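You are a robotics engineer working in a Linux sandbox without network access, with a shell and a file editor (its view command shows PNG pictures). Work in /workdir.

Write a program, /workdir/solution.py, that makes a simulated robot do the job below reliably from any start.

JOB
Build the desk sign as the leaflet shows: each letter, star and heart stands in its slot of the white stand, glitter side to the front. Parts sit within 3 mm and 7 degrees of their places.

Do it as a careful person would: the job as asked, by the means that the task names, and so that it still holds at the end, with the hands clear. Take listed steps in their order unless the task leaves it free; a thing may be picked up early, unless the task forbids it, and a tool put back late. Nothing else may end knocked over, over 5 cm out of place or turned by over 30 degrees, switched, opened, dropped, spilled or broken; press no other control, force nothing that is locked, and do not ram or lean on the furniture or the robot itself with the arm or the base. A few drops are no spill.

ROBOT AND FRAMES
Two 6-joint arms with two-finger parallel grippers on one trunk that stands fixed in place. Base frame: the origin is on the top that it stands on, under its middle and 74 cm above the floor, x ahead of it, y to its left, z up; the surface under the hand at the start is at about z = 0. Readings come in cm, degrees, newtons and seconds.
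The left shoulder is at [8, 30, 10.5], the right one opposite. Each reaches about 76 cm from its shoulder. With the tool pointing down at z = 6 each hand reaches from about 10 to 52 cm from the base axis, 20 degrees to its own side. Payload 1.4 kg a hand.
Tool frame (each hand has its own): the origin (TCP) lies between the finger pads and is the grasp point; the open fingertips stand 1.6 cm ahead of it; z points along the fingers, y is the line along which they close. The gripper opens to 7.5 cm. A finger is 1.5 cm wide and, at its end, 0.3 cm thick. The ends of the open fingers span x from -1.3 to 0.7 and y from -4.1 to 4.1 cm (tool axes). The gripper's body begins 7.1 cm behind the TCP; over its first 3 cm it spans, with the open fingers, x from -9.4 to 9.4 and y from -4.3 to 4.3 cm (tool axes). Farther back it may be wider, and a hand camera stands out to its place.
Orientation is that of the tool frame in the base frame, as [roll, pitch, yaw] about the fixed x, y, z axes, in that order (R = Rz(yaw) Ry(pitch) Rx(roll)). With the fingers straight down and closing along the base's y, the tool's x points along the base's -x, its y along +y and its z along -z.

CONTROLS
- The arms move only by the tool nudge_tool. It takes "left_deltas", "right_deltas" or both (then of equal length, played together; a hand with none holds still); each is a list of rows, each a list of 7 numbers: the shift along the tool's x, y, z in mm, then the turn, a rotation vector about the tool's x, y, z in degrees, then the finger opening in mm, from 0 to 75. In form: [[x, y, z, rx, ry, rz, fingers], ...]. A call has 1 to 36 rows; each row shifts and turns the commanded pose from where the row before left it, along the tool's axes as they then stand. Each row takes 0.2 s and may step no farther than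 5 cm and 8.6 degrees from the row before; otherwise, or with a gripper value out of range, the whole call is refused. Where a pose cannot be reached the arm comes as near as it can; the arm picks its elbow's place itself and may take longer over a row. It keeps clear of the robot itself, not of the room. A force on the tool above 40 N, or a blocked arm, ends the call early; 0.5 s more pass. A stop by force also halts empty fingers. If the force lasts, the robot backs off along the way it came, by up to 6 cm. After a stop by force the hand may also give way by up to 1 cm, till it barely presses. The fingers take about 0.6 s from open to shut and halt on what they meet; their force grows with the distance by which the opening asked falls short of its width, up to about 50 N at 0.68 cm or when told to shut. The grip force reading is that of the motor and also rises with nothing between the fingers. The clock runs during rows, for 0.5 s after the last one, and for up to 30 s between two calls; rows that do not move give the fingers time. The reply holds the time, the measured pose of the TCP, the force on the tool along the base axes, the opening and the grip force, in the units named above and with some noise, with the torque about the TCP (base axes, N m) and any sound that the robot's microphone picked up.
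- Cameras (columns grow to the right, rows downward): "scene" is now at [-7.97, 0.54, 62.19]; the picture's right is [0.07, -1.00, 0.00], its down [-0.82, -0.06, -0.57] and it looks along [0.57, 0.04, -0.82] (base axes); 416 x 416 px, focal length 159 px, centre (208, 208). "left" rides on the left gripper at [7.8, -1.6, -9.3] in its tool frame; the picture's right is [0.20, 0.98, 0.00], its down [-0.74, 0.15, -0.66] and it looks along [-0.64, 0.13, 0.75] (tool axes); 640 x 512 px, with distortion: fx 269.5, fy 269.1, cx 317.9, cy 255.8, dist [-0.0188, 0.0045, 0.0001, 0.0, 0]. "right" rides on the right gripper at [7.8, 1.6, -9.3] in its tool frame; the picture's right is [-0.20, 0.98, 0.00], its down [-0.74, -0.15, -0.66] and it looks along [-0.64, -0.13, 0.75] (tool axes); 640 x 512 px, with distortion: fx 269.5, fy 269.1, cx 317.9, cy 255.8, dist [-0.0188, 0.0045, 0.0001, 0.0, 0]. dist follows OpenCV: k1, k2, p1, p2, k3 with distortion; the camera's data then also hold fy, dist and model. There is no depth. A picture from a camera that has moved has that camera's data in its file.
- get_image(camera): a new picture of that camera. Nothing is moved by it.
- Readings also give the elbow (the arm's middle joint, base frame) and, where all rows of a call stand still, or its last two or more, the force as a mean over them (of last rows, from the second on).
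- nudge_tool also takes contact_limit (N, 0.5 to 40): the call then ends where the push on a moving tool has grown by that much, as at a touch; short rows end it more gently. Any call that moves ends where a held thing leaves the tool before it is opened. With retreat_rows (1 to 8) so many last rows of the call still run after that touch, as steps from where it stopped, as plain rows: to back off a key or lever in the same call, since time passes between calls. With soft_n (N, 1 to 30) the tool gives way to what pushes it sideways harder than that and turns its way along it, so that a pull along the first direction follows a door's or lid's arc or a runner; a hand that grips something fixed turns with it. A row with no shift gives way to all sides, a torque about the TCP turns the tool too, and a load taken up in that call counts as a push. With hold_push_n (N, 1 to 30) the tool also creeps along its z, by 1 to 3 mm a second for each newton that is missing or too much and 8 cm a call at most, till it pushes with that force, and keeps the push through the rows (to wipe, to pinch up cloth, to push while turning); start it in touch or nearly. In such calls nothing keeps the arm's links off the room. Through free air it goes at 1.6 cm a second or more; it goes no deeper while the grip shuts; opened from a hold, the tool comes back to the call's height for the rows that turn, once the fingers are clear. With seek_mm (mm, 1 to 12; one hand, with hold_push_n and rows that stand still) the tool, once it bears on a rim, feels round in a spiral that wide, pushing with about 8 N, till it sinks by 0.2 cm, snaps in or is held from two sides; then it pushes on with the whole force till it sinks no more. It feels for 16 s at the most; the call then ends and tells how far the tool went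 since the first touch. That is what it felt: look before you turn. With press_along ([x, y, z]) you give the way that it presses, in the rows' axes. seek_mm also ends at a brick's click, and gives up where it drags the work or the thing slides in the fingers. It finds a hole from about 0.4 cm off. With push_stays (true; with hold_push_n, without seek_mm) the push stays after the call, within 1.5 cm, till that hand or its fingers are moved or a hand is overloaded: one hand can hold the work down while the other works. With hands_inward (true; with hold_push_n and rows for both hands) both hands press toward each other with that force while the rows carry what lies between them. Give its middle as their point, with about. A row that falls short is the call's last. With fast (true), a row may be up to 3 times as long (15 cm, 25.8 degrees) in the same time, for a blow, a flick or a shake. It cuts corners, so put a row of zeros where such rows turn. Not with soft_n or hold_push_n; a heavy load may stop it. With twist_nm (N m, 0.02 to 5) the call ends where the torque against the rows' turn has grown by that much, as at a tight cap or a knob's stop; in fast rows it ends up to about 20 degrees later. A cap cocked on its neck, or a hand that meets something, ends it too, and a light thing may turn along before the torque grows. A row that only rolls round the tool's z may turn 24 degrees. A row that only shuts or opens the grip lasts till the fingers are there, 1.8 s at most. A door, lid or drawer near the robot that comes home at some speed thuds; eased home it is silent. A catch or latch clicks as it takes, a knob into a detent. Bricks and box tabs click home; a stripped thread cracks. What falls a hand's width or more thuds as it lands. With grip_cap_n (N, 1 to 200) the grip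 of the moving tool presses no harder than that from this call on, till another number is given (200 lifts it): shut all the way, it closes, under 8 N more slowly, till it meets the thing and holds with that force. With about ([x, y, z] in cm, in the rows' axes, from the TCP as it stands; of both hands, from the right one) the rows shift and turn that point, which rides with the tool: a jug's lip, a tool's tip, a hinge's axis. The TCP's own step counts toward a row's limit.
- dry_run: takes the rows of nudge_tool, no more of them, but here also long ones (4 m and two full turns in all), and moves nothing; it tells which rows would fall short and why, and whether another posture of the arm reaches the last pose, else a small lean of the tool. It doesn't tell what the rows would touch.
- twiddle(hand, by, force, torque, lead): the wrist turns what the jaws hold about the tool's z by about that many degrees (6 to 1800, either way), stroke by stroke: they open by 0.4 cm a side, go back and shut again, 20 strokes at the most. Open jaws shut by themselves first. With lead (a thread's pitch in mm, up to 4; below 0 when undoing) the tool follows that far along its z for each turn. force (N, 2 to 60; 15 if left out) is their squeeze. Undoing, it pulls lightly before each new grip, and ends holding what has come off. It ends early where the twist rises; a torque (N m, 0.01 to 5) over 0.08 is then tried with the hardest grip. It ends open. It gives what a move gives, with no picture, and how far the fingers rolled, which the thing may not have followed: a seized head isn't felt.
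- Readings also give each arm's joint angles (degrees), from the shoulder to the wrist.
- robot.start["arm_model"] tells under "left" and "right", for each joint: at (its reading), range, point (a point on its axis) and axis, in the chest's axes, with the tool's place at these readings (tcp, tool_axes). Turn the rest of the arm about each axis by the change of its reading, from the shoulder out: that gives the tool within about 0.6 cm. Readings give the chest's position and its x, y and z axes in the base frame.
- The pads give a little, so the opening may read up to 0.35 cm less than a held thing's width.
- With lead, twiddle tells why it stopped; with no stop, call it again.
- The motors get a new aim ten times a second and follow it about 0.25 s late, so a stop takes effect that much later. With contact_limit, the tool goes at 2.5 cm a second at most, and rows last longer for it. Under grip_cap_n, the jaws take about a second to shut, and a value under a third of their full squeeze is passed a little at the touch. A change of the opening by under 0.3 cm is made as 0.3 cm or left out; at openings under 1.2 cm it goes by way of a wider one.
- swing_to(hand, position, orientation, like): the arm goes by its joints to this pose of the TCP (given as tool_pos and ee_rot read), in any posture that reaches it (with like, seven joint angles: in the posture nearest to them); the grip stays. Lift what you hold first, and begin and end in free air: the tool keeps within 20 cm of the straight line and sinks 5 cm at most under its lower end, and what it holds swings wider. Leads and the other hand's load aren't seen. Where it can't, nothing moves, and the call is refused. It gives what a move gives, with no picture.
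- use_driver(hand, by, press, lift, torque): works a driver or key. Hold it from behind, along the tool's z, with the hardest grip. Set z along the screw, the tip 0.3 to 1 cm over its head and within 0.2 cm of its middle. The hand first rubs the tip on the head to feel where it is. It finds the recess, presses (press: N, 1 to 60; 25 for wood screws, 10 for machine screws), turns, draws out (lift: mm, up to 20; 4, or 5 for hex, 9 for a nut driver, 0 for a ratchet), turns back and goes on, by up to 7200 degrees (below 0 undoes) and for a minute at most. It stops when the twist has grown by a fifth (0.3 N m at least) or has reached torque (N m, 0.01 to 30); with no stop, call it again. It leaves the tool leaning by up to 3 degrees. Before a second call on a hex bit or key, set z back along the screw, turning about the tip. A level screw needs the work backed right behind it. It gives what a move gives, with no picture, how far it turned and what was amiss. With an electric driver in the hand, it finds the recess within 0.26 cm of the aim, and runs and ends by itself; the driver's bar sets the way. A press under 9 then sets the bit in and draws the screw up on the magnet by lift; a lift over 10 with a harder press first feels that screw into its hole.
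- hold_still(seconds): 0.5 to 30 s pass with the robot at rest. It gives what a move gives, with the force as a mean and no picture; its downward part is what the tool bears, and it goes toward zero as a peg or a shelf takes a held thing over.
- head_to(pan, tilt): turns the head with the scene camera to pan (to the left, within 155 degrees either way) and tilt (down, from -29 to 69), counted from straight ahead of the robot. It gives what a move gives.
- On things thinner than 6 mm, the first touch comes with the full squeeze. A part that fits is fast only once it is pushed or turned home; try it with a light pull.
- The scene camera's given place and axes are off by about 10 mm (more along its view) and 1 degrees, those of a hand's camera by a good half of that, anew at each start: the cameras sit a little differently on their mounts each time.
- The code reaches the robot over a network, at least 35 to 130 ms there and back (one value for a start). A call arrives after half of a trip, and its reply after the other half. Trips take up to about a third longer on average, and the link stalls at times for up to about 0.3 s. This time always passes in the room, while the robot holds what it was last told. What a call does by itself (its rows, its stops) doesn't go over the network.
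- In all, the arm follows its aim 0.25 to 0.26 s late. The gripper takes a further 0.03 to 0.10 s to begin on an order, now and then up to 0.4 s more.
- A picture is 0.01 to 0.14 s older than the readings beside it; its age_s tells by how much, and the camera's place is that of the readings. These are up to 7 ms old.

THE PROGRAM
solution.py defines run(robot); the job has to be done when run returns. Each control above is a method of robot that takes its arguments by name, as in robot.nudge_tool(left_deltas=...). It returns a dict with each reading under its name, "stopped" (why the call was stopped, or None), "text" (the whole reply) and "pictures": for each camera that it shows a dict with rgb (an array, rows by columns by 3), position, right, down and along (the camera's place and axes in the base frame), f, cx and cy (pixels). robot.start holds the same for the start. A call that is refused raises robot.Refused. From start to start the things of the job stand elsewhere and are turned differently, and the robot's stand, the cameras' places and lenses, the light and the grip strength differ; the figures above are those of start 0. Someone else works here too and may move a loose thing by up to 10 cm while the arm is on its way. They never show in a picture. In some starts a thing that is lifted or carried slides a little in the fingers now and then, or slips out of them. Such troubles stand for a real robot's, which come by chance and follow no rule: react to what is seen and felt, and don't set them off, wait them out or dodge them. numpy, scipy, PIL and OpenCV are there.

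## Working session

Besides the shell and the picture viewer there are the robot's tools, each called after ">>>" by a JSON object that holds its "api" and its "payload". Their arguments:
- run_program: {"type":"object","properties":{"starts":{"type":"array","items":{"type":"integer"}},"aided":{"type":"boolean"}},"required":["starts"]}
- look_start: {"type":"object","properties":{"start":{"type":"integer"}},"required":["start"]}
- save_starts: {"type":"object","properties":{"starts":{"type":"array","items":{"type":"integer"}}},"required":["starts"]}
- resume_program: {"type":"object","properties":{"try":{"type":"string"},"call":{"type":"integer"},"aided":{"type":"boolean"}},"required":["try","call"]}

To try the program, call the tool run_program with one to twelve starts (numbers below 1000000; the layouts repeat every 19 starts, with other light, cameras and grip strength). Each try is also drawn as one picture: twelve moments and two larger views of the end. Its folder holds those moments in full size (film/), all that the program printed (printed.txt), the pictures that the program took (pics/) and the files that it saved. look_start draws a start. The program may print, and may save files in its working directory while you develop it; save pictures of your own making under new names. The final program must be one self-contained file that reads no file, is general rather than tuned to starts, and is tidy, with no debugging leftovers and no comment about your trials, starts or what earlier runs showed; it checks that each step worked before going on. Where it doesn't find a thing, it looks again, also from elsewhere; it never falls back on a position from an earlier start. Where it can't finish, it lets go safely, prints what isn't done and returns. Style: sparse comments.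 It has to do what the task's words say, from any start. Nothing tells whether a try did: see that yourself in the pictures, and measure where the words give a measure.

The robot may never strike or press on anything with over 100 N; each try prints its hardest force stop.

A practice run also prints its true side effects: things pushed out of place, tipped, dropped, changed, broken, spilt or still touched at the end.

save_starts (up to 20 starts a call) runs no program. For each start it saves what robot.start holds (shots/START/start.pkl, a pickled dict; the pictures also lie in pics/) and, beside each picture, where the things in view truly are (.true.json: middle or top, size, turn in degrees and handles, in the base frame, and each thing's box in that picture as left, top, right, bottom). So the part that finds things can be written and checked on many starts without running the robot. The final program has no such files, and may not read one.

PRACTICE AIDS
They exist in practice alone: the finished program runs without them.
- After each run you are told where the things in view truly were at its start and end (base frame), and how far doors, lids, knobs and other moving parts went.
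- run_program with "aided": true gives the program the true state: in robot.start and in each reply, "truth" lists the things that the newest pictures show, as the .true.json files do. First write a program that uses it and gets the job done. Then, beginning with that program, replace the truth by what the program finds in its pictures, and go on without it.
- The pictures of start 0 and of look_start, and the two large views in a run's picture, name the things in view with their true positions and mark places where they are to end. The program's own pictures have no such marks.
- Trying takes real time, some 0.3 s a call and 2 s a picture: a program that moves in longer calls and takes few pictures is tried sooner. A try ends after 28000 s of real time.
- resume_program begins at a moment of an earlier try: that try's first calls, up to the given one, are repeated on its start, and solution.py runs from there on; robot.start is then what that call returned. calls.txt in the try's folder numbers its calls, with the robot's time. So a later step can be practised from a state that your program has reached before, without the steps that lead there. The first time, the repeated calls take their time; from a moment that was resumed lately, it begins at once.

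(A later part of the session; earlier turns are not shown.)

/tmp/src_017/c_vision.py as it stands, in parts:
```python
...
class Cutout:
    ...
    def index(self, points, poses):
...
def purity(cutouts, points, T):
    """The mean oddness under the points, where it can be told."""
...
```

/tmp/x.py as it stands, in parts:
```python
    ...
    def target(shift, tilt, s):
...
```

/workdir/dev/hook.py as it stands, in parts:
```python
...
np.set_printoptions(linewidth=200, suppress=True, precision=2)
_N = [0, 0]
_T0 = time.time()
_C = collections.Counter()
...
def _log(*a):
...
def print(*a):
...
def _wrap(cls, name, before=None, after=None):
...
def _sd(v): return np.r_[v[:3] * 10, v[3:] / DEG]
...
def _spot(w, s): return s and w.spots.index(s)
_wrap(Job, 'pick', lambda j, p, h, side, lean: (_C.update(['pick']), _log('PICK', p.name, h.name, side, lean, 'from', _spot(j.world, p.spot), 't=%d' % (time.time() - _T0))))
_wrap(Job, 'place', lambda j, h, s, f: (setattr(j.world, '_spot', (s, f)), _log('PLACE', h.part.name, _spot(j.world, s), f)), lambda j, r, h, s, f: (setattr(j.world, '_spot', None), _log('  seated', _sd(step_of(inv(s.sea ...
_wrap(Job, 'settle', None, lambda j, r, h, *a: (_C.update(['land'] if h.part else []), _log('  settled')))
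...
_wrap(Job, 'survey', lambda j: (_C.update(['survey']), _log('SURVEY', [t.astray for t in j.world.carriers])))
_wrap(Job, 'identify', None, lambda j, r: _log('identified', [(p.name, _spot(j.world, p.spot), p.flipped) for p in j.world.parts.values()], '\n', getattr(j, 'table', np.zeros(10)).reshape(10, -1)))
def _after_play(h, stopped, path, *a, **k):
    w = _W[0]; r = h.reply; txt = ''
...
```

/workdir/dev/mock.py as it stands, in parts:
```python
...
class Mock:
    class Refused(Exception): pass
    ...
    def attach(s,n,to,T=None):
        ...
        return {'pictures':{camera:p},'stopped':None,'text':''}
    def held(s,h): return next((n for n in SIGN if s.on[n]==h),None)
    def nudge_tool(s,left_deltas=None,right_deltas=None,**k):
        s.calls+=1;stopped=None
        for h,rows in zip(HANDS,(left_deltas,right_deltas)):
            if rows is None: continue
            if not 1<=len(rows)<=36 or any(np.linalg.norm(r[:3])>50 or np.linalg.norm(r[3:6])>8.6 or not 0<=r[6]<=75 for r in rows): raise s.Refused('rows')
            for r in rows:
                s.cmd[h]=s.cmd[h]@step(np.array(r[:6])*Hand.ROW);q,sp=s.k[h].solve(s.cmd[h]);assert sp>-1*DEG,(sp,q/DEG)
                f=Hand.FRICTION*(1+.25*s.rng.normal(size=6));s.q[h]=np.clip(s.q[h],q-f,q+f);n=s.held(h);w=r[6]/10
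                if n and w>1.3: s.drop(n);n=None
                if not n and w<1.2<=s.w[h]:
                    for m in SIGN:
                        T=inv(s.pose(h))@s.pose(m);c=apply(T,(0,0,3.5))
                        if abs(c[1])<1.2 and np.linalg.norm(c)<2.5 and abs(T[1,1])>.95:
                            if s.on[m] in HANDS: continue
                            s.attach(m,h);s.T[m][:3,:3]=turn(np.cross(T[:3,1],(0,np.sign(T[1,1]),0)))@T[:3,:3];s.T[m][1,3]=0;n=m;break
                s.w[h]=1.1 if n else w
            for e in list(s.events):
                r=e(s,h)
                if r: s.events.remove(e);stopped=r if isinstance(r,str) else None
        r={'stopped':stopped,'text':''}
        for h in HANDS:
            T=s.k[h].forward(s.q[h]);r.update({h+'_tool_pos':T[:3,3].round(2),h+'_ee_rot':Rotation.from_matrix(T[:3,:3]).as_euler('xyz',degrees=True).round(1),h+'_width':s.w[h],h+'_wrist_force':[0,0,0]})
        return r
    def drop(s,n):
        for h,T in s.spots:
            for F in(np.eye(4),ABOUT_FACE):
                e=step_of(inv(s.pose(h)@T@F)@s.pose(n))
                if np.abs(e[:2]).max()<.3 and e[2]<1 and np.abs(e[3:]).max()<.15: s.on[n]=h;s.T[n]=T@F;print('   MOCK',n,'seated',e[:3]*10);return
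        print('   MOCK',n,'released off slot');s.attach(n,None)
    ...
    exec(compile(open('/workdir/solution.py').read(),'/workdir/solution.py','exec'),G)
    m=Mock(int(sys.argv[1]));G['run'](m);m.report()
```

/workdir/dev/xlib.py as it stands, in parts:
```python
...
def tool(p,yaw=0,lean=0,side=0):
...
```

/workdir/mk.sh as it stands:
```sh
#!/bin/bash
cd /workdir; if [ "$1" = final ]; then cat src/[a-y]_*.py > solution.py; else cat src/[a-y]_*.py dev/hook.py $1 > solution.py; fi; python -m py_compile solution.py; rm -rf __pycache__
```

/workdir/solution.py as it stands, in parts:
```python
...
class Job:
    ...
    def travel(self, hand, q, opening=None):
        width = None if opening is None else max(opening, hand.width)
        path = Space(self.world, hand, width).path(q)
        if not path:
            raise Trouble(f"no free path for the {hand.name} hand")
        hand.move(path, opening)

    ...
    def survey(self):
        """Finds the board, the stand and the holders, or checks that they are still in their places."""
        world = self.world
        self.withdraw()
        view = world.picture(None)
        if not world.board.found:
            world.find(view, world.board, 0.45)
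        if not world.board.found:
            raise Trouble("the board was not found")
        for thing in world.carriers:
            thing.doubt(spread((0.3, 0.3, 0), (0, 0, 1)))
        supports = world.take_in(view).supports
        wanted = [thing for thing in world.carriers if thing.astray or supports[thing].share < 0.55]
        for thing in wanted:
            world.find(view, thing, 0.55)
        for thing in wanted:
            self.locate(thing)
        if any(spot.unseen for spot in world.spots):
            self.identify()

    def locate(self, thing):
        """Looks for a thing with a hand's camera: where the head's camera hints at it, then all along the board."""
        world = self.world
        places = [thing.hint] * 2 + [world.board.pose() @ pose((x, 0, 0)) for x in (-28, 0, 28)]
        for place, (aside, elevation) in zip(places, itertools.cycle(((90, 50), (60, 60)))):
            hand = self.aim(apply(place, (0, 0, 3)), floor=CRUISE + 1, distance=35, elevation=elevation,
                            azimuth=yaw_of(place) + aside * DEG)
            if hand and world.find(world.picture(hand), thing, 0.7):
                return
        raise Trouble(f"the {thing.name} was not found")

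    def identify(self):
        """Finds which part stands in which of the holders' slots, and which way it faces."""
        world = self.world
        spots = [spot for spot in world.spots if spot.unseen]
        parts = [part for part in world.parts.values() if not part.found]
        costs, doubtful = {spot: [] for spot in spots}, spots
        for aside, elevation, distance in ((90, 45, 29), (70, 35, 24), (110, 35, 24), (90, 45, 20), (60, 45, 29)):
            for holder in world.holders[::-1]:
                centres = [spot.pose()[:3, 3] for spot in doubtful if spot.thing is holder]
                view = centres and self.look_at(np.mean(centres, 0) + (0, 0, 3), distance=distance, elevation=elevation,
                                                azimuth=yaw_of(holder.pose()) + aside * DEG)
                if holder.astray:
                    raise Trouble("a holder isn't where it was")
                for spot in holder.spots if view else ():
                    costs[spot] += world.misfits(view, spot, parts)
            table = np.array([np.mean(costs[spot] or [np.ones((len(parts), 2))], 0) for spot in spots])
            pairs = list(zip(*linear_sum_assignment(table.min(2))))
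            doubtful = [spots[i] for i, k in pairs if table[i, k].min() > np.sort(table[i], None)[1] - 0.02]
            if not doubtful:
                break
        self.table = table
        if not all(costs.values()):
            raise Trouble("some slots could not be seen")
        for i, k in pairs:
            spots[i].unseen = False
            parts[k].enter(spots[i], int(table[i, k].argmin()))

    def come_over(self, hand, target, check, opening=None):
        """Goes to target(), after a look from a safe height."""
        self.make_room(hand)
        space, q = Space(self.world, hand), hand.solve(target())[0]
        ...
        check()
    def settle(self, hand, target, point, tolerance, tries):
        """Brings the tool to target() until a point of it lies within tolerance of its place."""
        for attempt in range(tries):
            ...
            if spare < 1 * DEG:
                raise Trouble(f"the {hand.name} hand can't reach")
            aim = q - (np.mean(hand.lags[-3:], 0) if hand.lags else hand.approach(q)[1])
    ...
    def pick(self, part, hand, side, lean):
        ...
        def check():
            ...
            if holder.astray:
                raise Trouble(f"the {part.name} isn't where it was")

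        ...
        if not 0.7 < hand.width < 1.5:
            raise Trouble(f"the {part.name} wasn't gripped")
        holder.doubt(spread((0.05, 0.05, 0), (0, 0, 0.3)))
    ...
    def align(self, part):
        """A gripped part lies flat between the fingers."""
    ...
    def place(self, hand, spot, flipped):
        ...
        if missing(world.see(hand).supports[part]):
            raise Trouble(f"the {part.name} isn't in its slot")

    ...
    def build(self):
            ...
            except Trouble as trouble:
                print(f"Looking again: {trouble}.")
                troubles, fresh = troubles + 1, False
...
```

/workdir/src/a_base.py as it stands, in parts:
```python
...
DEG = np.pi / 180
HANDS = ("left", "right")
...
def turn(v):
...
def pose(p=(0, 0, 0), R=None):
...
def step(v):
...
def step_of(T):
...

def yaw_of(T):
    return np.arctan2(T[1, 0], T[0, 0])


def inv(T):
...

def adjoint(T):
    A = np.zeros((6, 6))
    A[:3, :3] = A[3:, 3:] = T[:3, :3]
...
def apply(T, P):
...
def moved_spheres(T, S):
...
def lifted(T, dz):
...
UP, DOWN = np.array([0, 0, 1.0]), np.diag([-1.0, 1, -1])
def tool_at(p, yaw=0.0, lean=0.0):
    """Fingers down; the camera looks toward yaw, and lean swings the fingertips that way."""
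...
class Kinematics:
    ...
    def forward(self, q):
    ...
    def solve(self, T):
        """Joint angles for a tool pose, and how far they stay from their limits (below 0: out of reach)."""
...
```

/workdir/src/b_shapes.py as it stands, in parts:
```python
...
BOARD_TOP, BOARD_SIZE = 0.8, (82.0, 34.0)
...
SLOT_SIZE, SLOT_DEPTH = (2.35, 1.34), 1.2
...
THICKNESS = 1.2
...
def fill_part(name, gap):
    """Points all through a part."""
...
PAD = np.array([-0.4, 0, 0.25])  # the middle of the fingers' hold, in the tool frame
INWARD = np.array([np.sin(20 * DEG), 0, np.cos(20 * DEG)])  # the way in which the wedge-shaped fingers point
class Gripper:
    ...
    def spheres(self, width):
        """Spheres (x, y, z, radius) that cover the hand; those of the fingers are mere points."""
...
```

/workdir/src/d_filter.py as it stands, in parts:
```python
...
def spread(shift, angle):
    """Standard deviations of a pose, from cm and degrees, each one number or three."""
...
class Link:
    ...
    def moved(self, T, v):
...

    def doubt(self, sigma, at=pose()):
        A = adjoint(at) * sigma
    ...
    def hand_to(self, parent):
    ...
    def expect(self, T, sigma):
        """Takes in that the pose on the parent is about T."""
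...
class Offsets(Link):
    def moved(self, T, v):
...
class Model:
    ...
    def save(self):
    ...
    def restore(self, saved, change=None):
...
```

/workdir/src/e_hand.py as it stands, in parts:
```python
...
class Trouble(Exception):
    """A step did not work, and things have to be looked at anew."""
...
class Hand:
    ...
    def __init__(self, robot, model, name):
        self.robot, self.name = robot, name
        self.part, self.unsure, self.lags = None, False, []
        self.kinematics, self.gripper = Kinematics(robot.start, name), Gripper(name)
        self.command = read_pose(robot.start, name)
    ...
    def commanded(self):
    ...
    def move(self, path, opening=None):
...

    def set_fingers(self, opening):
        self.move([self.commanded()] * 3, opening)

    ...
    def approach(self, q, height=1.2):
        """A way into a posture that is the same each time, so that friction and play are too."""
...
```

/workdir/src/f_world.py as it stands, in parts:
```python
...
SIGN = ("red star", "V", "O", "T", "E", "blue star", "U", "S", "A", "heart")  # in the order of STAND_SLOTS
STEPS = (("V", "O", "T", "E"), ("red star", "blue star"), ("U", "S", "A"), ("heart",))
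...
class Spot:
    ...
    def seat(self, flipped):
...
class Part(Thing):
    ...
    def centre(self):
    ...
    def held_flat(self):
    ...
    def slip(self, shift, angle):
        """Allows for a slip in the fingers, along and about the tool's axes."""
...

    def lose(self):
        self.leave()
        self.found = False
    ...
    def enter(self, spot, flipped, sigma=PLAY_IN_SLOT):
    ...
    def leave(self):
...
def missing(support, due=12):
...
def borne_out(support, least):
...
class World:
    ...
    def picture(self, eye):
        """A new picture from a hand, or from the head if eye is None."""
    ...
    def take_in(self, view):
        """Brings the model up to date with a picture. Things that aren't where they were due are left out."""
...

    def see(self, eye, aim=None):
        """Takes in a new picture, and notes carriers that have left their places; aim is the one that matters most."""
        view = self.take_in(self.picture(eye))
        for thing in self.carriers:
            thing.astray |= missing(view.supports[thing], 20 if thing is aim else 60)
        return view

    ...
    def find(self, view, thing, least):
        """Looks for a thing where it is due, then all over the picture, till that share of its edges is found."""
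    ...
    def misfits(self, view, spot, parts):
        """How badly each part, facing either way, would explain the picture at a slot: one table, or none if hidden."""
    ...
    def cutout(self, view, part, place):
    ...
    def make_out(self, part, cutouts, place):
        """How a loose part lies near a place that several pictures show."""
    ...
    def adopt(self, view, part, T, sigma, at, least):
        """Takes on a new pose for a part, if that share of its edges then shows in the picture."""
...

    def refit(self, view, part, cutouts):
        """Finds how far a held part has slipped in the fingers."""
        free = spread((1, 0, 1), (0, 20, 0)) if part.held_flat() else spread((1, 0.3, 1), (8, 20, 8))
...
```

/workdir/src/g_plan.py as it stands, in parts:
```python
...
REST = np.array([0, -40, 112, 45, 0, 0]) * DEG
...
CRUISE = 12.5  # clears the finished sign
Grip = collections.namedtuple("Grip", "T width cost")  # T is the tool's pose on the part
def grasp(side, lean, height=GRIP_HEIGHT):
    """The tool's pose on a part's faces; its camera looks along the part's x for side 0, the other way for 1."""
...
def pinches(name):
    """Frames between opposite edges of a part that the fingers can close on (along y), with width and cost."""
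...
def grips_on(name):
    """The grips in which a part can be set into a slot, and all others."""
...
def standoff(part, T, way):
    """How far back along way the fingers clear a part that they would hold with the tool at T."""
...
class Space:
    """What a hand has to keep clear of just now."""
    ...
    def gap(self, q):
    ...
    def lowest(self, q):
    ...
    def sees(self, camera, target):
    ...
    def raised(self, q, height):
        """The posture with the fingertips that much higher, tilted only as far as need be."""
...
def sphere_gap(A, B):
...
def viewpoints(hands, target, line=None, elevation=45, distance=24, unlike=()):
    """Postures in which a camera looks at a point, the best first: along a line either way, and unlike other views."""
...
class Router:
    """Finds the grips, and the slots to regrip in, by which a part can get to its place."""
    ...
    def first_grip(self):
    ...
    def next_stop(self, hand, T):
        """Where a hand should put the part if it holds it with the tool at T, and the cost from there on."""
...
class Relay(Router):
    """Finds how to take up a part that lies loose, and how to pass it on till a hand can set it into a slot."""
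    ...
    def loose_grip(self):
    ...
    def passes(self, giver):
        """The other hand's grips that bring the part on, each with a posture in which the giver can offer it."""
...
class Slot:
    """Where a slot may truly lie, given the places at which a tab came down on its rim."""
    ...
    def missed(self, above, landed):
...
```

```bash
cd /workdir && sed -i 's/def doubt(self, sigma, at=pose()):/def doubt(self, sigma, at=np.eye(4)):/' src/d_filter.py && python - <<'EOF'
def sub(f, a, b):
    s = open('src/' + f).read(); assert s.count(a) == 1, (f, a, s.count(a))
    open('src/' + f, 'w').write(s.replace(a, b))
sub('a_base.py', '''def yaw_of(T):
    return np.arctan2(T[1, 0], T[0, 0])
''', '''def heading(T, degrees):
    return T[:3, :3] @ (np.cos(degrees * DEG), np.sin(degrees * DEG), 0)
''')
sub('f_world.py', '''    def refit(self, view, part, cutouts):
''', '''    def readmit(self, view, part, T, least):
        """Takes a lost part back in at about T: in a slot if it has fallen into one, else loose."""
        for spot, flipped in itertools.product(self.spots, (0, 1)):
            if not spot.part and is_near(spot.pose(flipped), T, 1.3, 25):
                saved = self.model.save()
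                part.enter(spot, flipped)
                if borne_out(self.take_in(view).supports[part], 0.75):
                    return True
                part.lose()
                self.model.restore(saved)
        return self.adopt(view, part, T, spread(0.2, 3), pose(part.middle), least)

    def refit(self, view, part, cutouts):
''')
sub('a_base.py', '''def adjoint(T):
''', '''def is_near(A, B, shift, degrees):
    off = step_of(inv(A) @ B)
    return np.linalg.norm(off[:3]) < shift and np.linalg.norm(off[3:]) < degrees * DEG


def adjoint(T):
''')
EOF
cat > src/h_job.py <<'EOF'


# ---------------------------------------------------------------- the job

MOST_EFFORTS, MOST_TROUBLES = 30, 30


class Job:
    def __init__(self, robot):
        self.world = World(robot)
        self.hands, self.setbacks, self.current = self.world.hands, [], None
        self.efforts, self.failed_landings = collections.Counter(), collections.Counter()

    def partner(self, hand):
        return self.hands[1 - self.hands.index(hand)]

    def travel(self, hand, q, opening=None):
        width = None if opening is None else max(opening, hand.width)
        path = Space(self.world, hand, width).path(q)
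        if not path:
            raise Trouble(f"no free path for the {hand.name} hand")
        hand.move(path, opening)

    def rest(self, hand):
        if np.abs(hand.commanded() - REST).max() > 5 * DEG:
            self.travel(hand, REST)

    def lift_clear(self, hand, floor=CRUISE + 2):
        space, start = Space(self.world, hand), hand.commanded()
        height = floor - space.lowest(start)
        if height > 0:
            ups = [start, *(space.raised(start, h) for h in np.linspace(0, height, 6)[1:])]
            hand.move([q for a, b in zip(ups, ups[1:]) for q in hand.line(a, b, 0.8)])

    def withdraw(self):
        """Takes both hands straight up and out of the head camera's way, and notes what they have lost."""
        for hand in sorted(self.hands, key=lambda h: h.part is not None):
            if hand.part:
                hand.set_fingers(0)
                if hand.width < 0.6:
                    hand.part.lose()
                    hand.part = None
            if not hand.part and hand.opening < 2.2:
                hand.set_fingers(max(2.2, hand.width + 1))
            self.lift_clear(hand)
            self.rest(hand)

    # ------------------------------------------------------------ looking

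    def aim(self, target, eye=None, floor=CRUISE - 3, **wishes):
        """Points the camera of eye, or else of any empty hand, at a place. Gives the hand, if one can get there."""
        spaces = {hand: Space(self.world, hand, alone=eye is None) for hand in self.hands}
        for hand, q, camera in viewpoints([eye] if eye else [h for h in self.hands if not h.part], target, **wishes):
            if spaces[hand].lowest(q) > floor and spaces[hand].gap(q) > 3 and spaces[hand].sees(camera, target):
                if eye is None:
                    self.rest(self.partner(hand))
                self.travel(hand, q)
                return hand
        return None

    def look_at(self, target, eye=None, carrier=None, **wishes):
        hand = self.aim(target, eye, **wishes)
        return hand and self.world.see(hand, carrier)

    def survey(self):
        """Finds the board, the stand and the holders, or checks that they are still in their places."""
        world = self.world
        self.withdraw()
        view = world.picture(None)
        if not world.board.found and not world.find(view, world.board, 0.45):
            raise Trouble("the board was not found")
        for thing in world.carriers:
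            thing.doubt(spread((0.3, 0.3, 0), (0, 0, 1)))
        supports = world.take_in(view).supports
        wanted = [thing for thing in world.carriers if thing.astray or supports[thing].share < 0.55]
        for thing in wanted:
            world.find(view, thing, 0.55)
        for thing in wanted:
            self.locate(thing)
        if any(spot.unseen for spot in world.spots):
            self.identify()

    def locate(self, thing):
        """Looks for a thing with a hand's camera: where the head's camera hints at it, then all along the board."""
        world = self.world
        places = [thing.hint] * 2 + [world.board.pose() @ pose((x, 0, 0)) for x in (-28, 0, 28)]
        for place, (aside, elevation) in zip(places, itertools.cycle(((90, 50), (60, 60)))):
            hand = self.aim(apply(place, (0, 0, 3)), floor=CRUISE + 1, distance=35, elevation=elevation,
                            line=heading(place, aside))
            if hand and world.find(world.picture(hand), thing, 0.7):
                return
        raise Trouble(f"the {thing.name} was not found")

    def identify(self):
        """Finds which part stands in which of the holders' slots, and which way it faces."""
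        world = self.world
        spots, parts = [spot for spot in world.spots if spot.unseen], list(world.parts.values())
        costs, doubtful = {spot: [] for spot in spots}, spots
        for aside, elevation, distance in ((90, 45, 29), (70, 35, 24), (110, 35, 24), (90, 45, 20), (60, 45, 29)):
            for holder in world.holders[::-1]:
                centres = [spot.pose()[:3, 3] for spot in doubtful if spot.thing is holder]
                view = centres and self.look_at(np.mean(centres, 0) + (0, 0, 3), carrier=holder, distance=distance,
                                                elevation=elevation, line=heading(holder.pose(), aside))
                for spot in holder.spots if view else ():
                    costs[spot] += world.misfits(view, spot, parts)
            table = np.array([np.mean(costs[spot] or [np.ones((len(parts), 2))], 0) for spot in spots])
            pairs = list(zip(*linear_sum_assignment(table.min(2))))
            doubtful = [spots[i] for i, k in pairs if table[i, k].min() > np.sort(table[i], None)[1] - 0.02]
            if not doubtful:
                break
        if not all(costs.values()):
            raise Trouble("some slots could not be seen")
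        for i, k in pairs:
            spots[i].unseen = False
            parts[k].enter(spots[i], int(table[i, k].argmin()))

    def confirm(self, part):
        """Gives a picture that shows a part in its slot. A part that isn't there counts as lost."""
        views = []
        for elevation in (35, 45, 25):
            view = self.look_at(part.centre(), carrier=part.spot.thing, floor=CRUISE, line=part.pose()[:3, 1],
                                elevation=elevation, unlike=views)
            if view and borne_out(view.supports[part], 0.55):
                return view
            views += [view] if view else []
        part.lose()
        raise Trouble(f"the {part.name} isn't in its slot")

    def recover(self, part):
        """Searches for a lost part: where the head's camera shows something, where it fell, then everywhere."""
        world, below, tried = self.world, part.centre() * (1, 1, 0) + 2 * UP, []

        def strays(view):
            return sorted(world.strays(view, part), key=lambda place: np.linalg.norm(place - below)) if view else []

        def places():
            seen = strays(world.see(None))
            yield from [*seen[:1], below, *seen[1:4]]
            areas = apply(world.board.pose(), list(itertools.product((0, -30, 30), (12, -8, -26), [0])))
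            for area in sorted(areas, key=lambda place: np.linalg.norm(place - below)):
                yield from strays(self.look_at(area, floor=CRUISE + 1, distance=35, elevation=65))[:2]
        self.withdraw()
        for place in places():
            if all(np.linalg.norm(place - other) > 3 for other in tried):
                tried.append(place)
                if self.examine(part, place):
                    return
        self.efforts[part] += 8
        raise Trouble(f"the {part.name} was not found")

    def examine(self, part, place):
        """Looks at a place from several sides, and tells whether the part lies there."""
        world, views, cutouts = self.world, [], []
        floor = max(CRUISE - 3, place[2] + 7)
        for elevation, least in ((65, None), (45, None), (45, 0.55), (40, 0.3)):
            view = self.look_at(place, floor=floor, elevation=elevation, distance=22, unlike=views)
            if not view:
                return False
            if not views:
                near = [(np.linalg.norm(other - place), *other) for other in world.strays(view, part)]
                if min(near, default=[np.inf])[0] > 10:
                    return False
                place = np.array(min(near)[1:])
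            views.append(view)
            cutouts.append(world.cutout(view, part, place))
            if least:
                T = world.make_out(part, cutouts, place)
                if purity(cutouts, part.points, T) > 0.5 and world.readmit(view, part, T, least):
                    self.look_at(part.centre(), floor=floor, line=part.pose()[:3, 1], distance=20, unlike=[view])
                    return True
        return False

    def inspect(self, hand):
        """Sees how a part sits in the fingers: with the hand's own camera if that faces it, else with the other."""
        world, part, other = self.world, hand.part, self.partner(hand)

        def seen(view, cutouts):
            cutouts.append(world.cutout(view, part, part.centre()))
            return world.refit(view, part, cutouts)

        def look(cutouts):
            return self.look_at(part.centre(), other, line=part.pose()[:3, 1], elevation=30, distance=19,
                                unlike=[c.view for c in cutouts if c.view.eye is other])

        def measured():
            own, cutouts = world.see(hand), []
            if not part.held_flat() and seen(own, cutouts):
                return True
            for _ in range(3):
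                view = look(cutouts)
                if view and seen(view, cutouts):
                    look(cutouts)
                    world.see(hand)
                    return True
            return False
        self.rest(other)
        self.lift_clear(hand, CRUISE)
        if not measured():
            self.rest(other)
            self.travel(hand, hand.solve(tool_at((27, -5 * hand.gripper.side, 20), 0, 20 * DEG))[0])
            measured()
        hand.unsure, hand.inspected = False, True
        self.rest(other)

    # ------------------------------------------------------------ handling

    def come_over(self, hand, target, check, opening=None):
        """Goes to target(), after a look from a safe height."""
        space, q = Space(self.world, hand), hand.solve(target())[0]
        if space.lowest(q) < CRUISE - 1.5:
            self.travel(hand, space.raised(q, CRUISE - space.lowest(q)), opening)
            check()
        self.travel(hand, hand.solve(target())[0], opening)
        check()

    def settle(self, hand, target, point, tolerance, tries):
        """Brings the tool to target() until a point of it lies within tolerance of its place."""
        for attempt in range(tries):
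            q, spare = hand.solve(target())
            if spare < 1 * DEG:
                raise Trouble(f"the {hand.name} hand can't reach")
            aim = q - (np.mean(hand.lags[-3:], 0) if hand.lags else hand.approach(q)[1])
            hand.move(hand.approach(aim)[0])
            hand.lags.append(np.clip(hand.joints.read - aim, -2.5 * hand.FRICTION, 2.5 * hand.FRICTION))
            miss = inv(target()) @ hand.tool.pose()
            shift, across = target()[:3, :3] @ (apply(miss, point) - point), target()[:3, 1]
            shift = np.array([shift @ np.cross(across, UP), shift @ across, shift[2]])
            if (np.abs(shift) < np.multiply(tolerance, 1 + attempt / 4)).all():
                return

    def close_in(self, hand, part, grip, way, opening):
        """Comes at a part from the direction way, and shuts the fingers on it."""
        world, carrier = self.world, part.spot and part.spot.thing

        def back(distance):
            return pose(distance * way) @ part.pose() @ grip.T

        def miss():
            return (back(0) - hand.tool.pose())[:3, 3]

        def check():
            view = world.see(hand, carrier)
            if not carrier and purity([world.cutout(view, part, part.centre())], part.points, part.pose()) < -0.4:
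                raise Trouble(f"the {part.name} isn't where it was")
        clear = standoff(part, back(0), way)
        self.come_over(hand, lambda: back(clear + (0.8 if carrier else 2.5)), check, opening)
        hand.lags = []
        self.settle(hand, lambda: back(clear), np.zeros(3), (0.25, 0.12, 0.6), 3)
        try:
            hand.shift(way * (miss() @ way + (0 if carrier else 0.2)), 0.6)
            check()
            for _ in range(0 if carrier else 3):
                if 0.15 < np.linalg.norm(miss()) < 1:
                    hand.shift(miss(), 0.2)
            if np.linalg.norm(miss()) > 1:
                raise Trouble(f"the {hand.name} hand didn't get to the {part.name}")
            hand.set_fingers(0)
            if abs(hand.width - grip.width + 0.1) > 0.4 + 0.1 * (grip.width - THICKNESS):
                raise Trouble(f"the {part.name} wasn't gripped")
        except Trouble:
            hand.set_fingers(opening)
            hand.shift(way * clear, 0.6)
            raise

    def pick(self, part, hand, side, lean):
        world, grip, holder = self.world, Grip(grasp(side, lean), THICKNESS, 0), part.spot.thing
        q = hand.solve(part.pose() @ grip.T)[0]
        opening = next((w for w in (3.4, 2.8) if Space(world, hand, w, [part], True).gap(q) > 0.6), 2.2)
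        self.rest(self.partner(hand))
        self.doubted = part
        self.close_in(hand, part, grip, UP, opening)
        self.doubted = None
        holder.doubt(spread((0.05, 0.05, 0), (0, 0, 0.3)))
        part.doubt(spread((0.03, 0.05, 0.01), (1.5, 0.5, 1.5)))
        part.hand_to(hand.tool)
        part.align()
        world.see(hand)
        hand.hold(part, unsure=False)
        hand.shift(2.6 * UP, 0.3)
        holder.doubt(spread((0.08, 0.08, 0), (0, 0, 0.5)))
        part.slip(0.02, (0.5, 0.4, 0.4))
        self.check_grip(hand)

    def gather(self, part, hand, grip, opening):
        """Takes up a part that lies loose."""
        self.rest(self.partner(hand))
        try:
            self.close_in(hand, part, grip, -(part.pose() @ grip.T)[:3, :3] @ INWARD, opening)
        except Trouble:
            part.lose()
            raise
        part.place(hand.tool, inv(grip.T), spread(0.03, 0.4))
        hand.hold(part, unsure=True)
        hand.shift(3 * UP, 0.3)
        self.check_grip(hand)

    def hand_over(self, giver):
        world, part, taker = self.world, giver.part, self.partner(giver)
        self.rest(taker)
        space = Space(world, giver)
        grip, q = next((plan for plan in Relay(world, part, self.setbacks).passes(giver) if space.path(plan[1])), (None, None))
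        if not grip:
            raise Trouble(f"no way was found to pass on the {part.name}")
        self.setbacks.append((part, None, grip))
        self.travel(giver, q)
        self.check_grip(giver)
        part.doubt(spread(0.2, 1.5), pose(part.middle))
        self.look_at(part.centre(), taker, line=part.pose()[:3, 1], distance=19)
        self.close_in(taker, part, grip, -(part.pose() @ grip.T)[:3, :3] @ INWARD, min(grip.width + 1.6, 7.5))
        way = -giver.tool.pose()[:3, :3] @ INWARD
        clear = standoff(part, giver.tool.pose(), way)
        part.place(taker.tool, inv(grip.T), spread(0.03, 0.4))
        taker.hold(part, unsure=True)
        giver.part = None
        giver.set_fingers(min(giver.width + 1.4, 7.5))
        giver.shift((clear + 3) * way, 0.6)
        self.rest(giver)

    def check_grip(self, hand, carrier=None):
        if hand.width < 0.6:
            raise Trouble(f"the {hand.part.name} has slipped out")
        hand.part.slip((0.01, 0.005, 0.01), (0.1, 0.15, 0.1))
        hand.unsure |= missing(self.world.see(hand, carrier).supports[hand.part], 5) and not hand.inspected

    def place(self, hand, spot, flipped):
        """Feels a part into a slot. If it doesn't go in, it stays in the hand, to be inspected."""
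        part, rounds = hand.part, self.failed_landings[hand.part]
        slot, bias = Slot(1 + rounds / 3), np.zeros(3)

        def above(height):
            return lifted(spot.pose() @ pose(bias) @ inv(spot.T) @ spot.seat(flipped) @ inv(part.T), SLOT_DEPTH + height)

        def check():
            spot.thing.doubt(spread((0.02, 0.02, 0.003), (0.01, 0.01, 0.06)))
            self.check_grip(hand, spot.thing)

        def foot():
            return (inv(spot.pose()) @ part.pose())[:3, 3]
        self.rest(self.partner(hand))
        self.come_over(hand, lambda: above(2), check)
        hand.lags = []
        for _ in range(min(5 + 2 * rounds, 10)):
            if hand.unsure:
                return
            bias[:2] = slot.aim()
            self.settle(hand, lambda: above(0.5), part.T[:3, 3], (0.05, 0.05, 0.3), 1)
            check()
            self.settle(hand, lambda: above(0.5), part.T[:3, 3], (0.05, 0.05, 0.3), 4)
            start = foot()
            hand.shift((max(SLOT_DEPTH - 0.8 - start[2], -1.8)) * UP, 0.15)
            for _ in range(2):
                if 0.2 < foot()[2] < SLOT_DEPTH - 0.17:
                    hand.shift((-foot()[2] - 0.2) * UP, 0.2)
            if foot()[2] < 0.35:
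                return self.release(hand, spot, flipped)
            slot.missed(start[:2], foot()[:2])
            hand.unsure = abs(foot()[2] - SLOT_DEPTH) > 0.2
            hand.shift(max(SLOT_DEPTH + 1.5 - foot()[2], 1.5) * UP, 0.3)
            spot.thing.doubt(spread((0.08, 0.08, 0), (0, 0, 0.3)))
            part.slip((0.03, 0.02, 0.03), (0.3, 0.8, 0.2))
        self.failed_landings[part] += 1
        hand.unsure = True

    def release(self, hand, spot, flipped):
        part, hand.part = hand.part, None
        part.enter(spot, flipped, spread((0.06, 0.06, 0.05), (0.7, 0.7, 2)))
        spot.thing.doubt(spread((0.08, 0.08, 0), (0, 0, 0.3)))
        hand.set_fingers(2.2)
        space, start = Space(self.world, hand), hand.commanded()
        hand.shift(2.5 * UP, 0.4)
        hand.move(hand.line(hand.commanded(), space.raised(start, 5), 0.6))
        if missing(self.world.see(hand).supports[part]):
            self.confirm(part)

    def set_down(self, hand):
        """Lays what a hand holds on a free piece of the board."""
        self.rest(self.partner(hand))
        space = Space(self.world, hand)
        for x, y in itertools.product((20, 28, 36, 44), np.arange(40, -20, -5) * -hand.gripper.side):
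            T = tool_at((x, y, 12), 0, 20 * DEG)
            q, spare = hand.solve(lifted(T, BOARD_TOP + 0.4 - space.lowest(hand.solve(T)[0])))
            if spare > 3 * DEG and space.gap(q) > 0.3 and space.gap(space.raised(q, 1.5)) > 1.7 and space.path(q):
                self.travel(hand, q)
                hand.set_fingers(min(hand.width + 2, 7.5))
                hand.part.lose()
                hand.part = None
                return self.withdraw()
        raise Trouble(f"no room was found to lay down the {hand.part.name}")

    # ------------------------------------------------------------ the whole

    def deliver(self, hand):
        self.efforts[hand.part] += 1
        if self.efforts[hand.part] > MOST_EFFORTS:
            return self.set_down(hand)
        if hand.unsure:
            self.inspect(hand)
        stop, _ = Router(self.world, hand.part, self.setbacks).next_stop(hand, inv(hand.part.T))
        return self.place(hand, *stop) if stop else self.hand_over(hand)

    def fetch(self, parts):
        """Takes up the part that is under way, else the first that can be moved."""
        parts = sorted(parts, key=lambda part: part is not self.current)
        for part in itertools.takewhile(lambda part: part.spot, parts):
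            grip = Router(self.world, part, self.setbacks).first_grip()
            if grip:
                self.current = part
                self.efforts[part] += 1
                self.setbacks.append((part, (part.spot, part.flipped), grip))
                return self.pick(part, *grip)
        self.current = part = next((part for part in parts if not part.spot), parts[0])
        self.efforts[part] += 1
        if not part.found:
            return self.recover(part)
        plan = Relay(self.world, part, self.setbacks).loose_grip()
        if not plan:
            self.efforts[part] += 4
            part.lose()
            raise Trouble(f"no way was found to take up the {part.name}")
        self.setbacks.append((part, None, plan[1]))
        return self.gather(part, *plan)

    def is_done(self, part):
        return part.spot is self.world.stand.spots[SIGN.index(part.name)] and not part.flipped

    def next_parts(self):
        for names in STEPS:
            parts = [self.world.parts[name] for name in names]
            parts = [part for part in parts if not self.is_done(part) and self.efforts[part] < MOST_EFFORTS]
            if parts:
                return parts
        return []

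    def audit(self):
        """Looks over the sign. A part that doesn't sit right is to be done again."""
        unchecked = [part for part in self.world.parts.values() if self.is_done(part)]
        for part in unchecked:
            part.doubt(spread((0.03, 0.03, 0.15), (1, 1.5, 0)))
        while unchecked:
            view = self.confirm(unchecked[len(unchecked) // 4])
            for part in [part for part in unchecked if borne_out(view.supports[part], 0.55)]:
                unchecked.remove(part)
                if not is_near(part.spot.T, part.T, 0.3, 7):
                    part.leave()
                    raise Trouble(f"the {part.name} doesn't sit right")

    def build(self):
        troubles, fresh = 0, False
        while troubles < MOST_TROUBLES:
            try:
                if not fresh or any(thing.astray for thing in self.world.carriers):
                    self.survey()
                    fresh = True
                holder = next((hand for hand in self.hands if hand.part), None)
                if holder:
                    self.deliver(holder)
                elif self.next_parts():
                    self.fetch(self.next_parts())
                else:
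                    return self.audit()
            except Trouble as trouble:
                print(f"Looking again: {trouble}.")
                troubles, fresh = troubles + 1, False
                for hand in self.hands:
                    hand.unsure = True

    def finish(self):
        for hand in self.hands:
            with contextlib.suppress(Trouble):
                if hand.part:
                    self.set_down(hand)
        try:
            self.withdraw()
        except Trouble as trouble:
            print(f"The hands may not be clear: {trouble}.")
        left = [name for name, part in self.world.parts.items() if not self.is_done(part)]
        print("Not done: " + ", ".join(left) + "." if left else "The sign is built.")


def run(robot):
    job = Job(robot)
    try:
        job.build()
    finally:
        job.finish()
EOF
python - <<'EOF'
def sub(f, a, b):
    s = open('src/' + f).read(); assert s.count(a) == 1, (f, a, s.count(a))
    open('src/' + f, 'w').write(s.replace(a, b))
sub('f_world.py', '''    def see(self, eye, aim=None):
        """Takes in a new picture, and notes carriers that have left their places; aim is the one that matters most."""
        view = self.take_in(self.picture(eye))
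        for thing in self.carriers:
            thing.astray |= missing(view.supports[thing], 20 if thing is aim else 60)
''', '''    def see(self, eye, carrier=None):
        """Takes in a new picture, and notes carriers that have left their places; the given one is needed now."""
        view = self.take_in(self.picture(eye))
        for thing in self.carriers:
            thing.astray |= missing(view.supports[thing], 20 if thing is carrier else 60)
        if carrier and carrier.astray:
            raise Trouble(f"the {carrier.name} isn't where it was")
''')
sub('f_world.py', '''    def lose(self):
''', '''    def align(self):
        """A gripped part lies flat between the fingers."""
        normal = np.array([0, np.sign(self.T[1, 1]), 0])
        R = turn(np.cross(self.T[:3, 1], normal)) @ self.T[:3, :3]
        self.expect(pose(self.T[:3, 3] * (1, 0, 1), R), spread((10, 0.04, 10), (0.5, 100, 0.4)))

    def lose(self):
''')
sub('e_hand.py', "        self.part, self.unsure, self.lags = None, False, []\n", "        self.part, self.unsure, self.inspected, self.lags = None, False, False, []\n")
sub('e_hand.py', '''    def set_fingers(self, opening):
''', '''    def hold(self, part, unsure):
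        part.leave()
        self.part, self.unsure, self.inspected = part, unsure, False

    def set_fingers(self, opening):
''')
sub('h_job.py', '''        self.doubted = part
        self.close_in(hand, part, grip, UP, opening)
        self.doubted = None
''', '''        try:
            self.close_in(hand, part, grip, UP, opening)
        except Trouble:
            if not holder.astray:
                self.confirm(part)
            raise
''')
EOF
cd dev && python - <<'EOF'
from lib import *
for n in SIGN:
    t=time.time();P=list(pinches(n));u,o=grips_on(n)
    print(n,len(P),len(o),'%.2fs'%(time.time()-t),' '.join('%d@%.1f:%.1f/%.1f'%(round(np.arctan2(T[2,1],T[0,1])/DEG)%180,T[2,3],w,c) for T,w,c in P if c<.5)[:200])
EOF
```

```text
red star 21 496 0.02s 0@1.2:3.6/0.0 0@1.5:3.6/0.0 30@4.7:2.7/0.3 90@2.9:5.7/0.3 90@2.9:5.7/0.3 135@4.9:2.7/0.3 150@4.8:2.7/0.3
V 15 376 0.02s 0@1.2:3.6/0.0 0@1.5:3.6/0.0 90@2.8:5.5/0.3 90@2.8:5.5/0.0 90@2.8:5.5/0.3 90@2.8:5.5/0.3 90@2.8:5.5/0.0 90@2.8:5.5/0.3
O 20 476 0.02s 0@1.2:3.6/0.0 0@3.6:4.3/0.0 0@3.9:4.3/0.0 15@3.4:4.3/0.0 15@3.7:4.3/0.0 15@4.0:4.3/0.3 30@4.1:4.3/0.3 90@2.9:5.8/0.3 90@2.9:5.8/0.0 90@2.9:5.8/0.0 90@2.9:5.8/0.3 135@3.2:5.2/0.3 165@4.0:4.3/0.3 165@3.
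T 28 636 0.03s 0@1.2:3.6/0.0 0@1.5:3.6/0.0 0@3.0:0.9/0.0 0@3.3:0.9/0.0 0@4.8:3.3/0.0 0@5.1:3.3/0.0 90@2.8:5.5/0.3 90@2.8:5.5/0.0 90@2.8:5.5/0.0 90@2.8:5.5/0.0 90@2.8:5.5/0.0 90@2.8:5.5/0.0 90@2.8:5.5/0.0 90@2.8:5.5/
E 18 436 0.02s 0@1.2:3.6/0.0 0@1.5:3.6/0.0 0@4.5:2.7/0.3 0@4.8:2.7/0.0 0@5.1:2.7/0.0 90@2.8:5.5/0.3 90@2.8:5.5/0.0 90@2.8:5.5/0.0 90@2.8:5.5/0.0 90@2.8:5.5/0.0 90@2.8:5.5/0.0 90@2.8:5.5/0.0 90@2.8:5.5/0.0 90@2.8:5.5
blue star 21 496 0.02s 0@1.2:3.6/0.0 0@1.5:3.6/0.0 30@4.7:2.7/0.3 90@2.9:5.7/0.3 90@2.9:5.7/0.3 135@4.9:2.7/0.3 150@4.8:2.7/0.3
U 18 436 0.02s 0@1.2:3.6/0.0 0@1.5:3.6/0.0 0@3.0:3.3/0.0 0@3.3:3.3/0.0 0@3.6:3.3/0.0 0@3.9:3.3/0.0 0@4.2:3.3/0.0 0@4.5:3.3/0.0 0@4.8:3.3/0.0 0@5.1:3.3/0.0 90@2.8:5.5/0.3 90@2.8:5.5/0.0 90@2.8:5.5/0.3 90@2.8:5.5/0.3 
S 26 596 0.03s 0@1.2:3.6/0.0 0@1.5:3.6/0.0 0@4.5:3.2/0.3 0@4.8:3.2/0.3 15@2.2:3.8/0.3 15@4.7:3.2/0.3 30@2.1:4.0/0.3 75@2.7:5.9/0.3 75@2.8:5.9/0.3 90@2.8:5.7/0.3 90@2.8:5.7/0.0 90@2.8:5.7/0.0 90@2.8:5.7/0.0 90@2.8:5.
A 14 356 0.02s 90@2.8:5.5/0.3 90@2.8:5.5/0.0 90@2.8:5.5/0.0 90@2.8:5.5/0.0 90@2.8:5.5/0.0 90@2.8:5.5/0.3
heart 28 636 0.03s 0@1.2:3.6/0.0 0@1.5:3.6/0.0 0@3.9:4.2/0.0 0@4.2:4.2/0.0 15@3.5:4.1/0.3 15@3.8:4.1/0.0 15@4.1:4.1/0.0 15@4.3:4.1/0.0 30@4.2:4.1/0.3 60@2.6:5.8/0.3 90@2.7:5.3/0.3 90@2.7:5.3/0.3 120@2.6:5.8/0.3 135@3.2:
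```

```bash
cd /workdir && python - <<'EOF'
s = open('dev/hook.py').read()
s = s.replace("lambda j, r, h, s, f: (setattr(j.world, '_spot', None), _log('  seated', _sd(step_of(inv(s.seat(f)) @ s.part.T)))))", "lambda j, r, h, s, f: (setattr(j.world, '_spot', None), s.part and _log('  seated', _sd(step_of(inv(s.seat(f)) @ s.part.T)))))")
s = s.replace(""", '\\n', getattr(j, 'table', np.zeros(10)).reshape(10, -1)))""", "))")
s += '''
def _g(g): return 'at %s way %s w %.1f' % (apply(g.T, PAD), g.T[:3, :3] @ INWARD, g.width)
_wrap(Job, 'gather', lambda j, p, h, g, o: (_C.update(['gather']), _log('GATHER', p.name, h.name, _g(g), o, 't=%d' % (time.time() - _T0))))
_wrap(Job, 'hand_over', lambda j, h: (_C.update(['pass']), _log('PASS', h.part.name, h.name, 't=%d' % (time.time() - _T0))))
_wrap(Job, 'close_in', lambda j, h, p, g, *a: p.spot or _log('  close in', h.name, _g(g), p.centre()), lambda j, r, h, p, g, *a: _log('  closed', h.width, _sd(step_of(inv(p.pose() @ g.T) @ h.tool.pose()))))
_wrap(Job, 'recover', lambda j, p: (_C.update(['recover']), _log('RECOVER', p.name, p.centre())))
_wrap(Job, 'examine', lambda j, p, at: _log('  examine', at), lambda j, r, p, at: _log('  examined', r, r and (p.centre(), p.pose()[2, :3], _spot(j.world, p.spot))))
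_wrap(Job, 'confirm', lambda j, p: (_C.update(['confirm']), _log('CONFIRM', p.name)))
_wrap(Job, 'set_down', lambda j, h: _log('SET DOWN'))
_wrap(Job, 'audit', lambda j: _log('AUDIT'), lambda j, r: _log('audited', *[str(_sd(step_of(inv(p.spot.T) @ p.T))[2:5].round(1)) for p in j.world.parts.values() if p.spot]))
_wrap(World, 'refit', lambda w, v, p, c: setattr(w, '_T', p.T), lambda w, r, v, p, c: _log('  refit', r, _sd(step_of(inv(w._T) @ p.T))))
_wrap(Job, 'deliver', lambda j, h: setattr(j.world, '_spot', None))
'''
open('dev/hook.py', 'w').write(s)

s = open('dev/mock.py').read()
a = s.index("    def held(s,h)"); b = s.index("        r={'stopped':stopped")
s = s[:a] + '''    def held(s,h): return s.hold[h]
    def fingers(s,h):
        S=s.g[h].spheres(round(s.w[h],1));return apply(s.pose(h),S[S[:,3]==0,:3])
    def collide(s,h):
        P=s.fingers(h)
        if s.hold[h]: P=np.vstack([P,apply(s.pose(s.hold[h]),s.pts[s.hold[h]][::40])[apply(s.pose(s.hold[h]),s.pts[s.hold[h]][::40])[:,2]>99]])
        d=[('table',P[:,2].min())]
        for n,c,hf in(('board',(0,0,-.4),(41,17,.4)),('stand',(0,2.45,3.1),(16,2.45,3.1)),('stand',(0,-2.45,1.1),(16,2.45,1.1)),('h0',(0,0,.85),(9.5,6.5,.85)),('h1',(0,0,.85),(9.5,6.5,.85))):
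            d.append((n,(np.abs(apply(inv(s.T[n]),P)-c)-hf).max(1).min()))
        o=HANDS[1-HANDS.index(h)];d.append(('hand',sphere_gap(moved_spheres(s.pose(h),s.g[h].spheres(round(s.w[h],1))),moved_spheres(s.pose(o),s.g[o].spheres(round(s.w[o],1))))-.5))
        for n in SIGN:
            if n!=s.hold[h] and np.linalg.norm(s.pose(n)[:3,3]-s.pose(h)[:3,3])<15: d.append((n,np.sqrt(((P[:,None]-apply(s.pose(n),s.pts[n][::3]))**2).sum(2).min())-.22))
        n,v=min(d,key=lambda x:x[1])
        if v<-.1 and s.last!=(s.calls,n): s.last=(s.calls,n);print('   MOCK touch',s.calls,h,n,round(v,2))
    def nudge_tool(s,left_deltas=None,right_deltas=None,**k):
        s.calls+=1;stopped=None
        for h,rows in zip(HANDS,(left_deltas,right_deltas)):
            if rows is None: continue
            if not 1<=len(rows)<=36 or any(np.linalg.norm(r[:3])>50 or np.linalg.norm(r[3:6])>8.6 or not 0<=r[6]<=75 for r in rows): raise s.Refused('rows')
            for r in rows:
                s.cmd[h]=s.cmd[h]@step(np.array(r[:6])*Hand.ROW);q,sp=s.k[h].solve(s.cmd[h])
                if sp<-1*DEG: print('   MOCK unreachable',s.calls,(q/DEG).round())
                f=Hand.FRICTION*(1+.25*s.rng.normal(size=6));s.q[h]=np.clip(s.q[h],q-f,q+f);n=s.hold[h];w=r[6]/10;o=HANDS[1-HANDS.index(h)]
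                if n and w>s.w[h]+.2:
                    s.hold[h]=None
                    if s.hold[o]==n: s.attach(n,o);s.centre(n,o)
                    else: s.drop(n)
                    n=None
                if not n and w<s.w[h]:
                    for m in SIGN:
                        T=inv(s.pose(h))@s.pose(m);P=apply(T,s.pts[m]);P=P[(P[:,2]<1.6)&(P[:,2]>-4)&(P[:,0]<.8)&(P[:,0]>-.5-.85*(1.6-P[:,2]))&(np.abs(P[:,1])<s.w[h]/2)]
                        if len(P)>5 and np.ptp(P[:,1])+.1>w:
                            s.hold[h]=n=m;s.w[h]=1.1 if abs(T[1,1])>.95 else np.ptp(P[:,1])+.15;s.mid[h]=(P[:,1].min()+P[:,1].max())/2
                            if s.hold[o]!=m: s.attach(m,h);s.centre(m,h)
                            s.fate=s.fates.pop(0) if s.fates else None;s.travel=s.rng.uniform(3,40);break
                if not n: s.w[h]=w
                s.collide(h)
                if n and s.fate and s.hold[o]!=n:
                    s.travel-=np.linalg.norm(r[:3])/10
                    if s.travel<0:
                        fate,s.fate=s.fate,None
                        if fate=='slip':
                            g=inv(s.pose(h));s.T[n]=pose(g[:3,:3]@(0,0,-s.rng.uniform(.3,1))*(1,0,1))@step((0,0,0,0,s.rng.normal()*.1,0))@s.T[n];print('   MOCK slip',n,s.calls)
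                        else:
                            s.hold[h]=None;s.w[h]=0;s.fall(n,fate);stopped='the held thing left the tool';s.cmd[h]=s.k[h].forward(s.q[h]);break
''' + s[b:]
s = s.replace("h+'_wrist_force':[0,0,0]})", "h+'_wrist_force':[0,0,0],h+'_joint angles':[0]*7})")
s = s.replace("    def drop(s,n):", '''    def swing_to(s,hand,**k): return s.nudge_tool()
    def centre(s,m,h):
        T=s.T[m]
        if abs(T[1,1])>.95: T[:3,:3]=turn(np.cross(T[:3,1],(0,np.sign(T[1,1]),0)))@T[:3,:3];T[1,3]=0
        else: T[1,3]-=s.mid[h]
    def fall(s,n,how):
        from scipy.spatial import ConvexHull
        at=s.pose(n)[:3,3];rng=s.rng;P=s.pts[n]
        while True:
            if how=='flat': R=turn((rng.choice([-1,1])*np.pi/2,0,0))
            else:
                H=ConvexHull(P[:,[0,2]]);L=np.linalg.norm(np.diff(H.points[H.simplices],axis=1)[:,0],axis=1)**3;e=H.equations[rng.choice(len(L),p=L/L.sum())];R=turn((0,-np.arctan2(-e[0],-e[1]),0))
            T=pose(at+np.r_[rng.normal(size=2)*9,0],turn((0,0,rng.uniform(0,7)))@R);Q=apply(T,P)
            out=lambda m,hf:(np.abs(apply(inv(s.T[m]),Q)[:,:2])-hf).max(1)
            b=out('board',(41,17))
            if b.min()*b.max()<0 or min(out('stand',(16,4.9)).min(),out('h0',(9.5,6.5)).min(),out('h1',(9.5,6.5)).min())<.1 or not 8<T[0,3]<50: continue
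            T[2,3]+=(.8 if b.max()<0 else 0)+.11-Q[:,2].min();s.attach(n,None,T);print('   MOCK drop',n,how,s.calls,apply(T,P.mean(0)),T[2,:3]);return
    def drop(s,n):''')
s = s.replace("        s.on={}\n", "        s.on={};s.hold={h:None for h in HANDS};s.mid={};s.pts={n:fill_part(n,.2) for n in SIGN};s.fates=[];s.fate=s.last=None\n")
s = s.replace("m=Mock(int(sys.argv[1]));", "m=Mock(int(sys.argv[1]),int(sys.argv[1]));m.fates=[None if f=='-' else f for f in sys.argv[2:]];")
open('dev/mock.py', 'w').write(s)
EOF
./mk.sh && cd dev && (timeout 550 python mock.py 0 flat - - slip edge - - - 2>&1 | tail -40)
```

```text
[5] Not done: red star, V, O, T, E, blue star, U, S, A, heart.
[5] , *a, **k)
  File "/workdir/solution.py", line 1766, in survey
    if not world.board.found and not world.find(view, world.board, 0.45):
                                     ~~~~~~~~~~^^^^^^^^^^^^^^^^^^^^^^^^^
  File "/workdir/solution.py", line 2204, in g
    if after: after(self, r, *a, **k)
              ~~~~~^^^^^^^^^^^^^^^^^^
  File "/workdir/solution.py", line 2279, in <lambda>
    _wrap(World, 'find', None, lambda w, r, view, thing, least: _log('  find', thing.name, r, thing.hint[:2, 3], round(yaw_of(thing.hint) / DEG)))
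                                                                                                                       ^^^^^^
NameError: name 'yaw_of' is not defined

[5] real 2 cpu 3 {'survey': 1}
MOCK result ['red star', 'V', 'O', 'T', 'E', 'blue star', 'U', 'S', 'A', 'heart'] 4
```

```bash
cd /workdir && sed -i 's/^_N = \[0, 0\]/_N = [0, 0]\ndef yaw_of(T): return np.arctan2(T[1, 0], T[0, 0])/' dev/hook.py && ./mk.sh && cd dev && (timeout 550 python mock.py 0 flat - - slip edge - - - 2>&1 | tail -40)
```

```text
   MOCK drop V flat 21 [45.14 -3.62  1.39] [ 0. -1.  0.]
[33] Looking again: the right hand was stopped: the held thing left the tool.
   MOCK V seated [-0.61 -0.05 -2.01]
   MOCK slip O 69
   MOCK O released off slot
   MOCK drop T edge 88 [39.61 15.75  2.51] [1. 0. 0.]
[137] Looking again: the left hand was stopped: the held thing left the tool.
   MOCK T seated [-1.37 -0.56 -1.1 ]
   MOCK E seated [-0.52  0.13 -2.38]
   MOCK red star seated [-0.63 -1.11 -3.44]
   MOCK blue star seated [-1.54 -0.36 -4.52]
   MOCK U seated [-0.3  -0.92 -1.43]
   MOCK S seated [-0.09  0.81 -1.75]
   MOCK A seated [ 0.04  0.36 -1.98]
   MOCK heart seated [ 0.86 -0.89 -3.67]
[400] Looking again: the O doesn't sit right.
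   MOCK O seated [-0.14  0.15 -2.19]
[440] The sign is built.
[440] real 131 cpu 176 {'survey': 4, 'pick': 10, 'recover': 2, 'gather': 3, 'inspect': 5, 'pass': 2, 'land': 22, 'confirm': 3}
MOCK result all done 284
```

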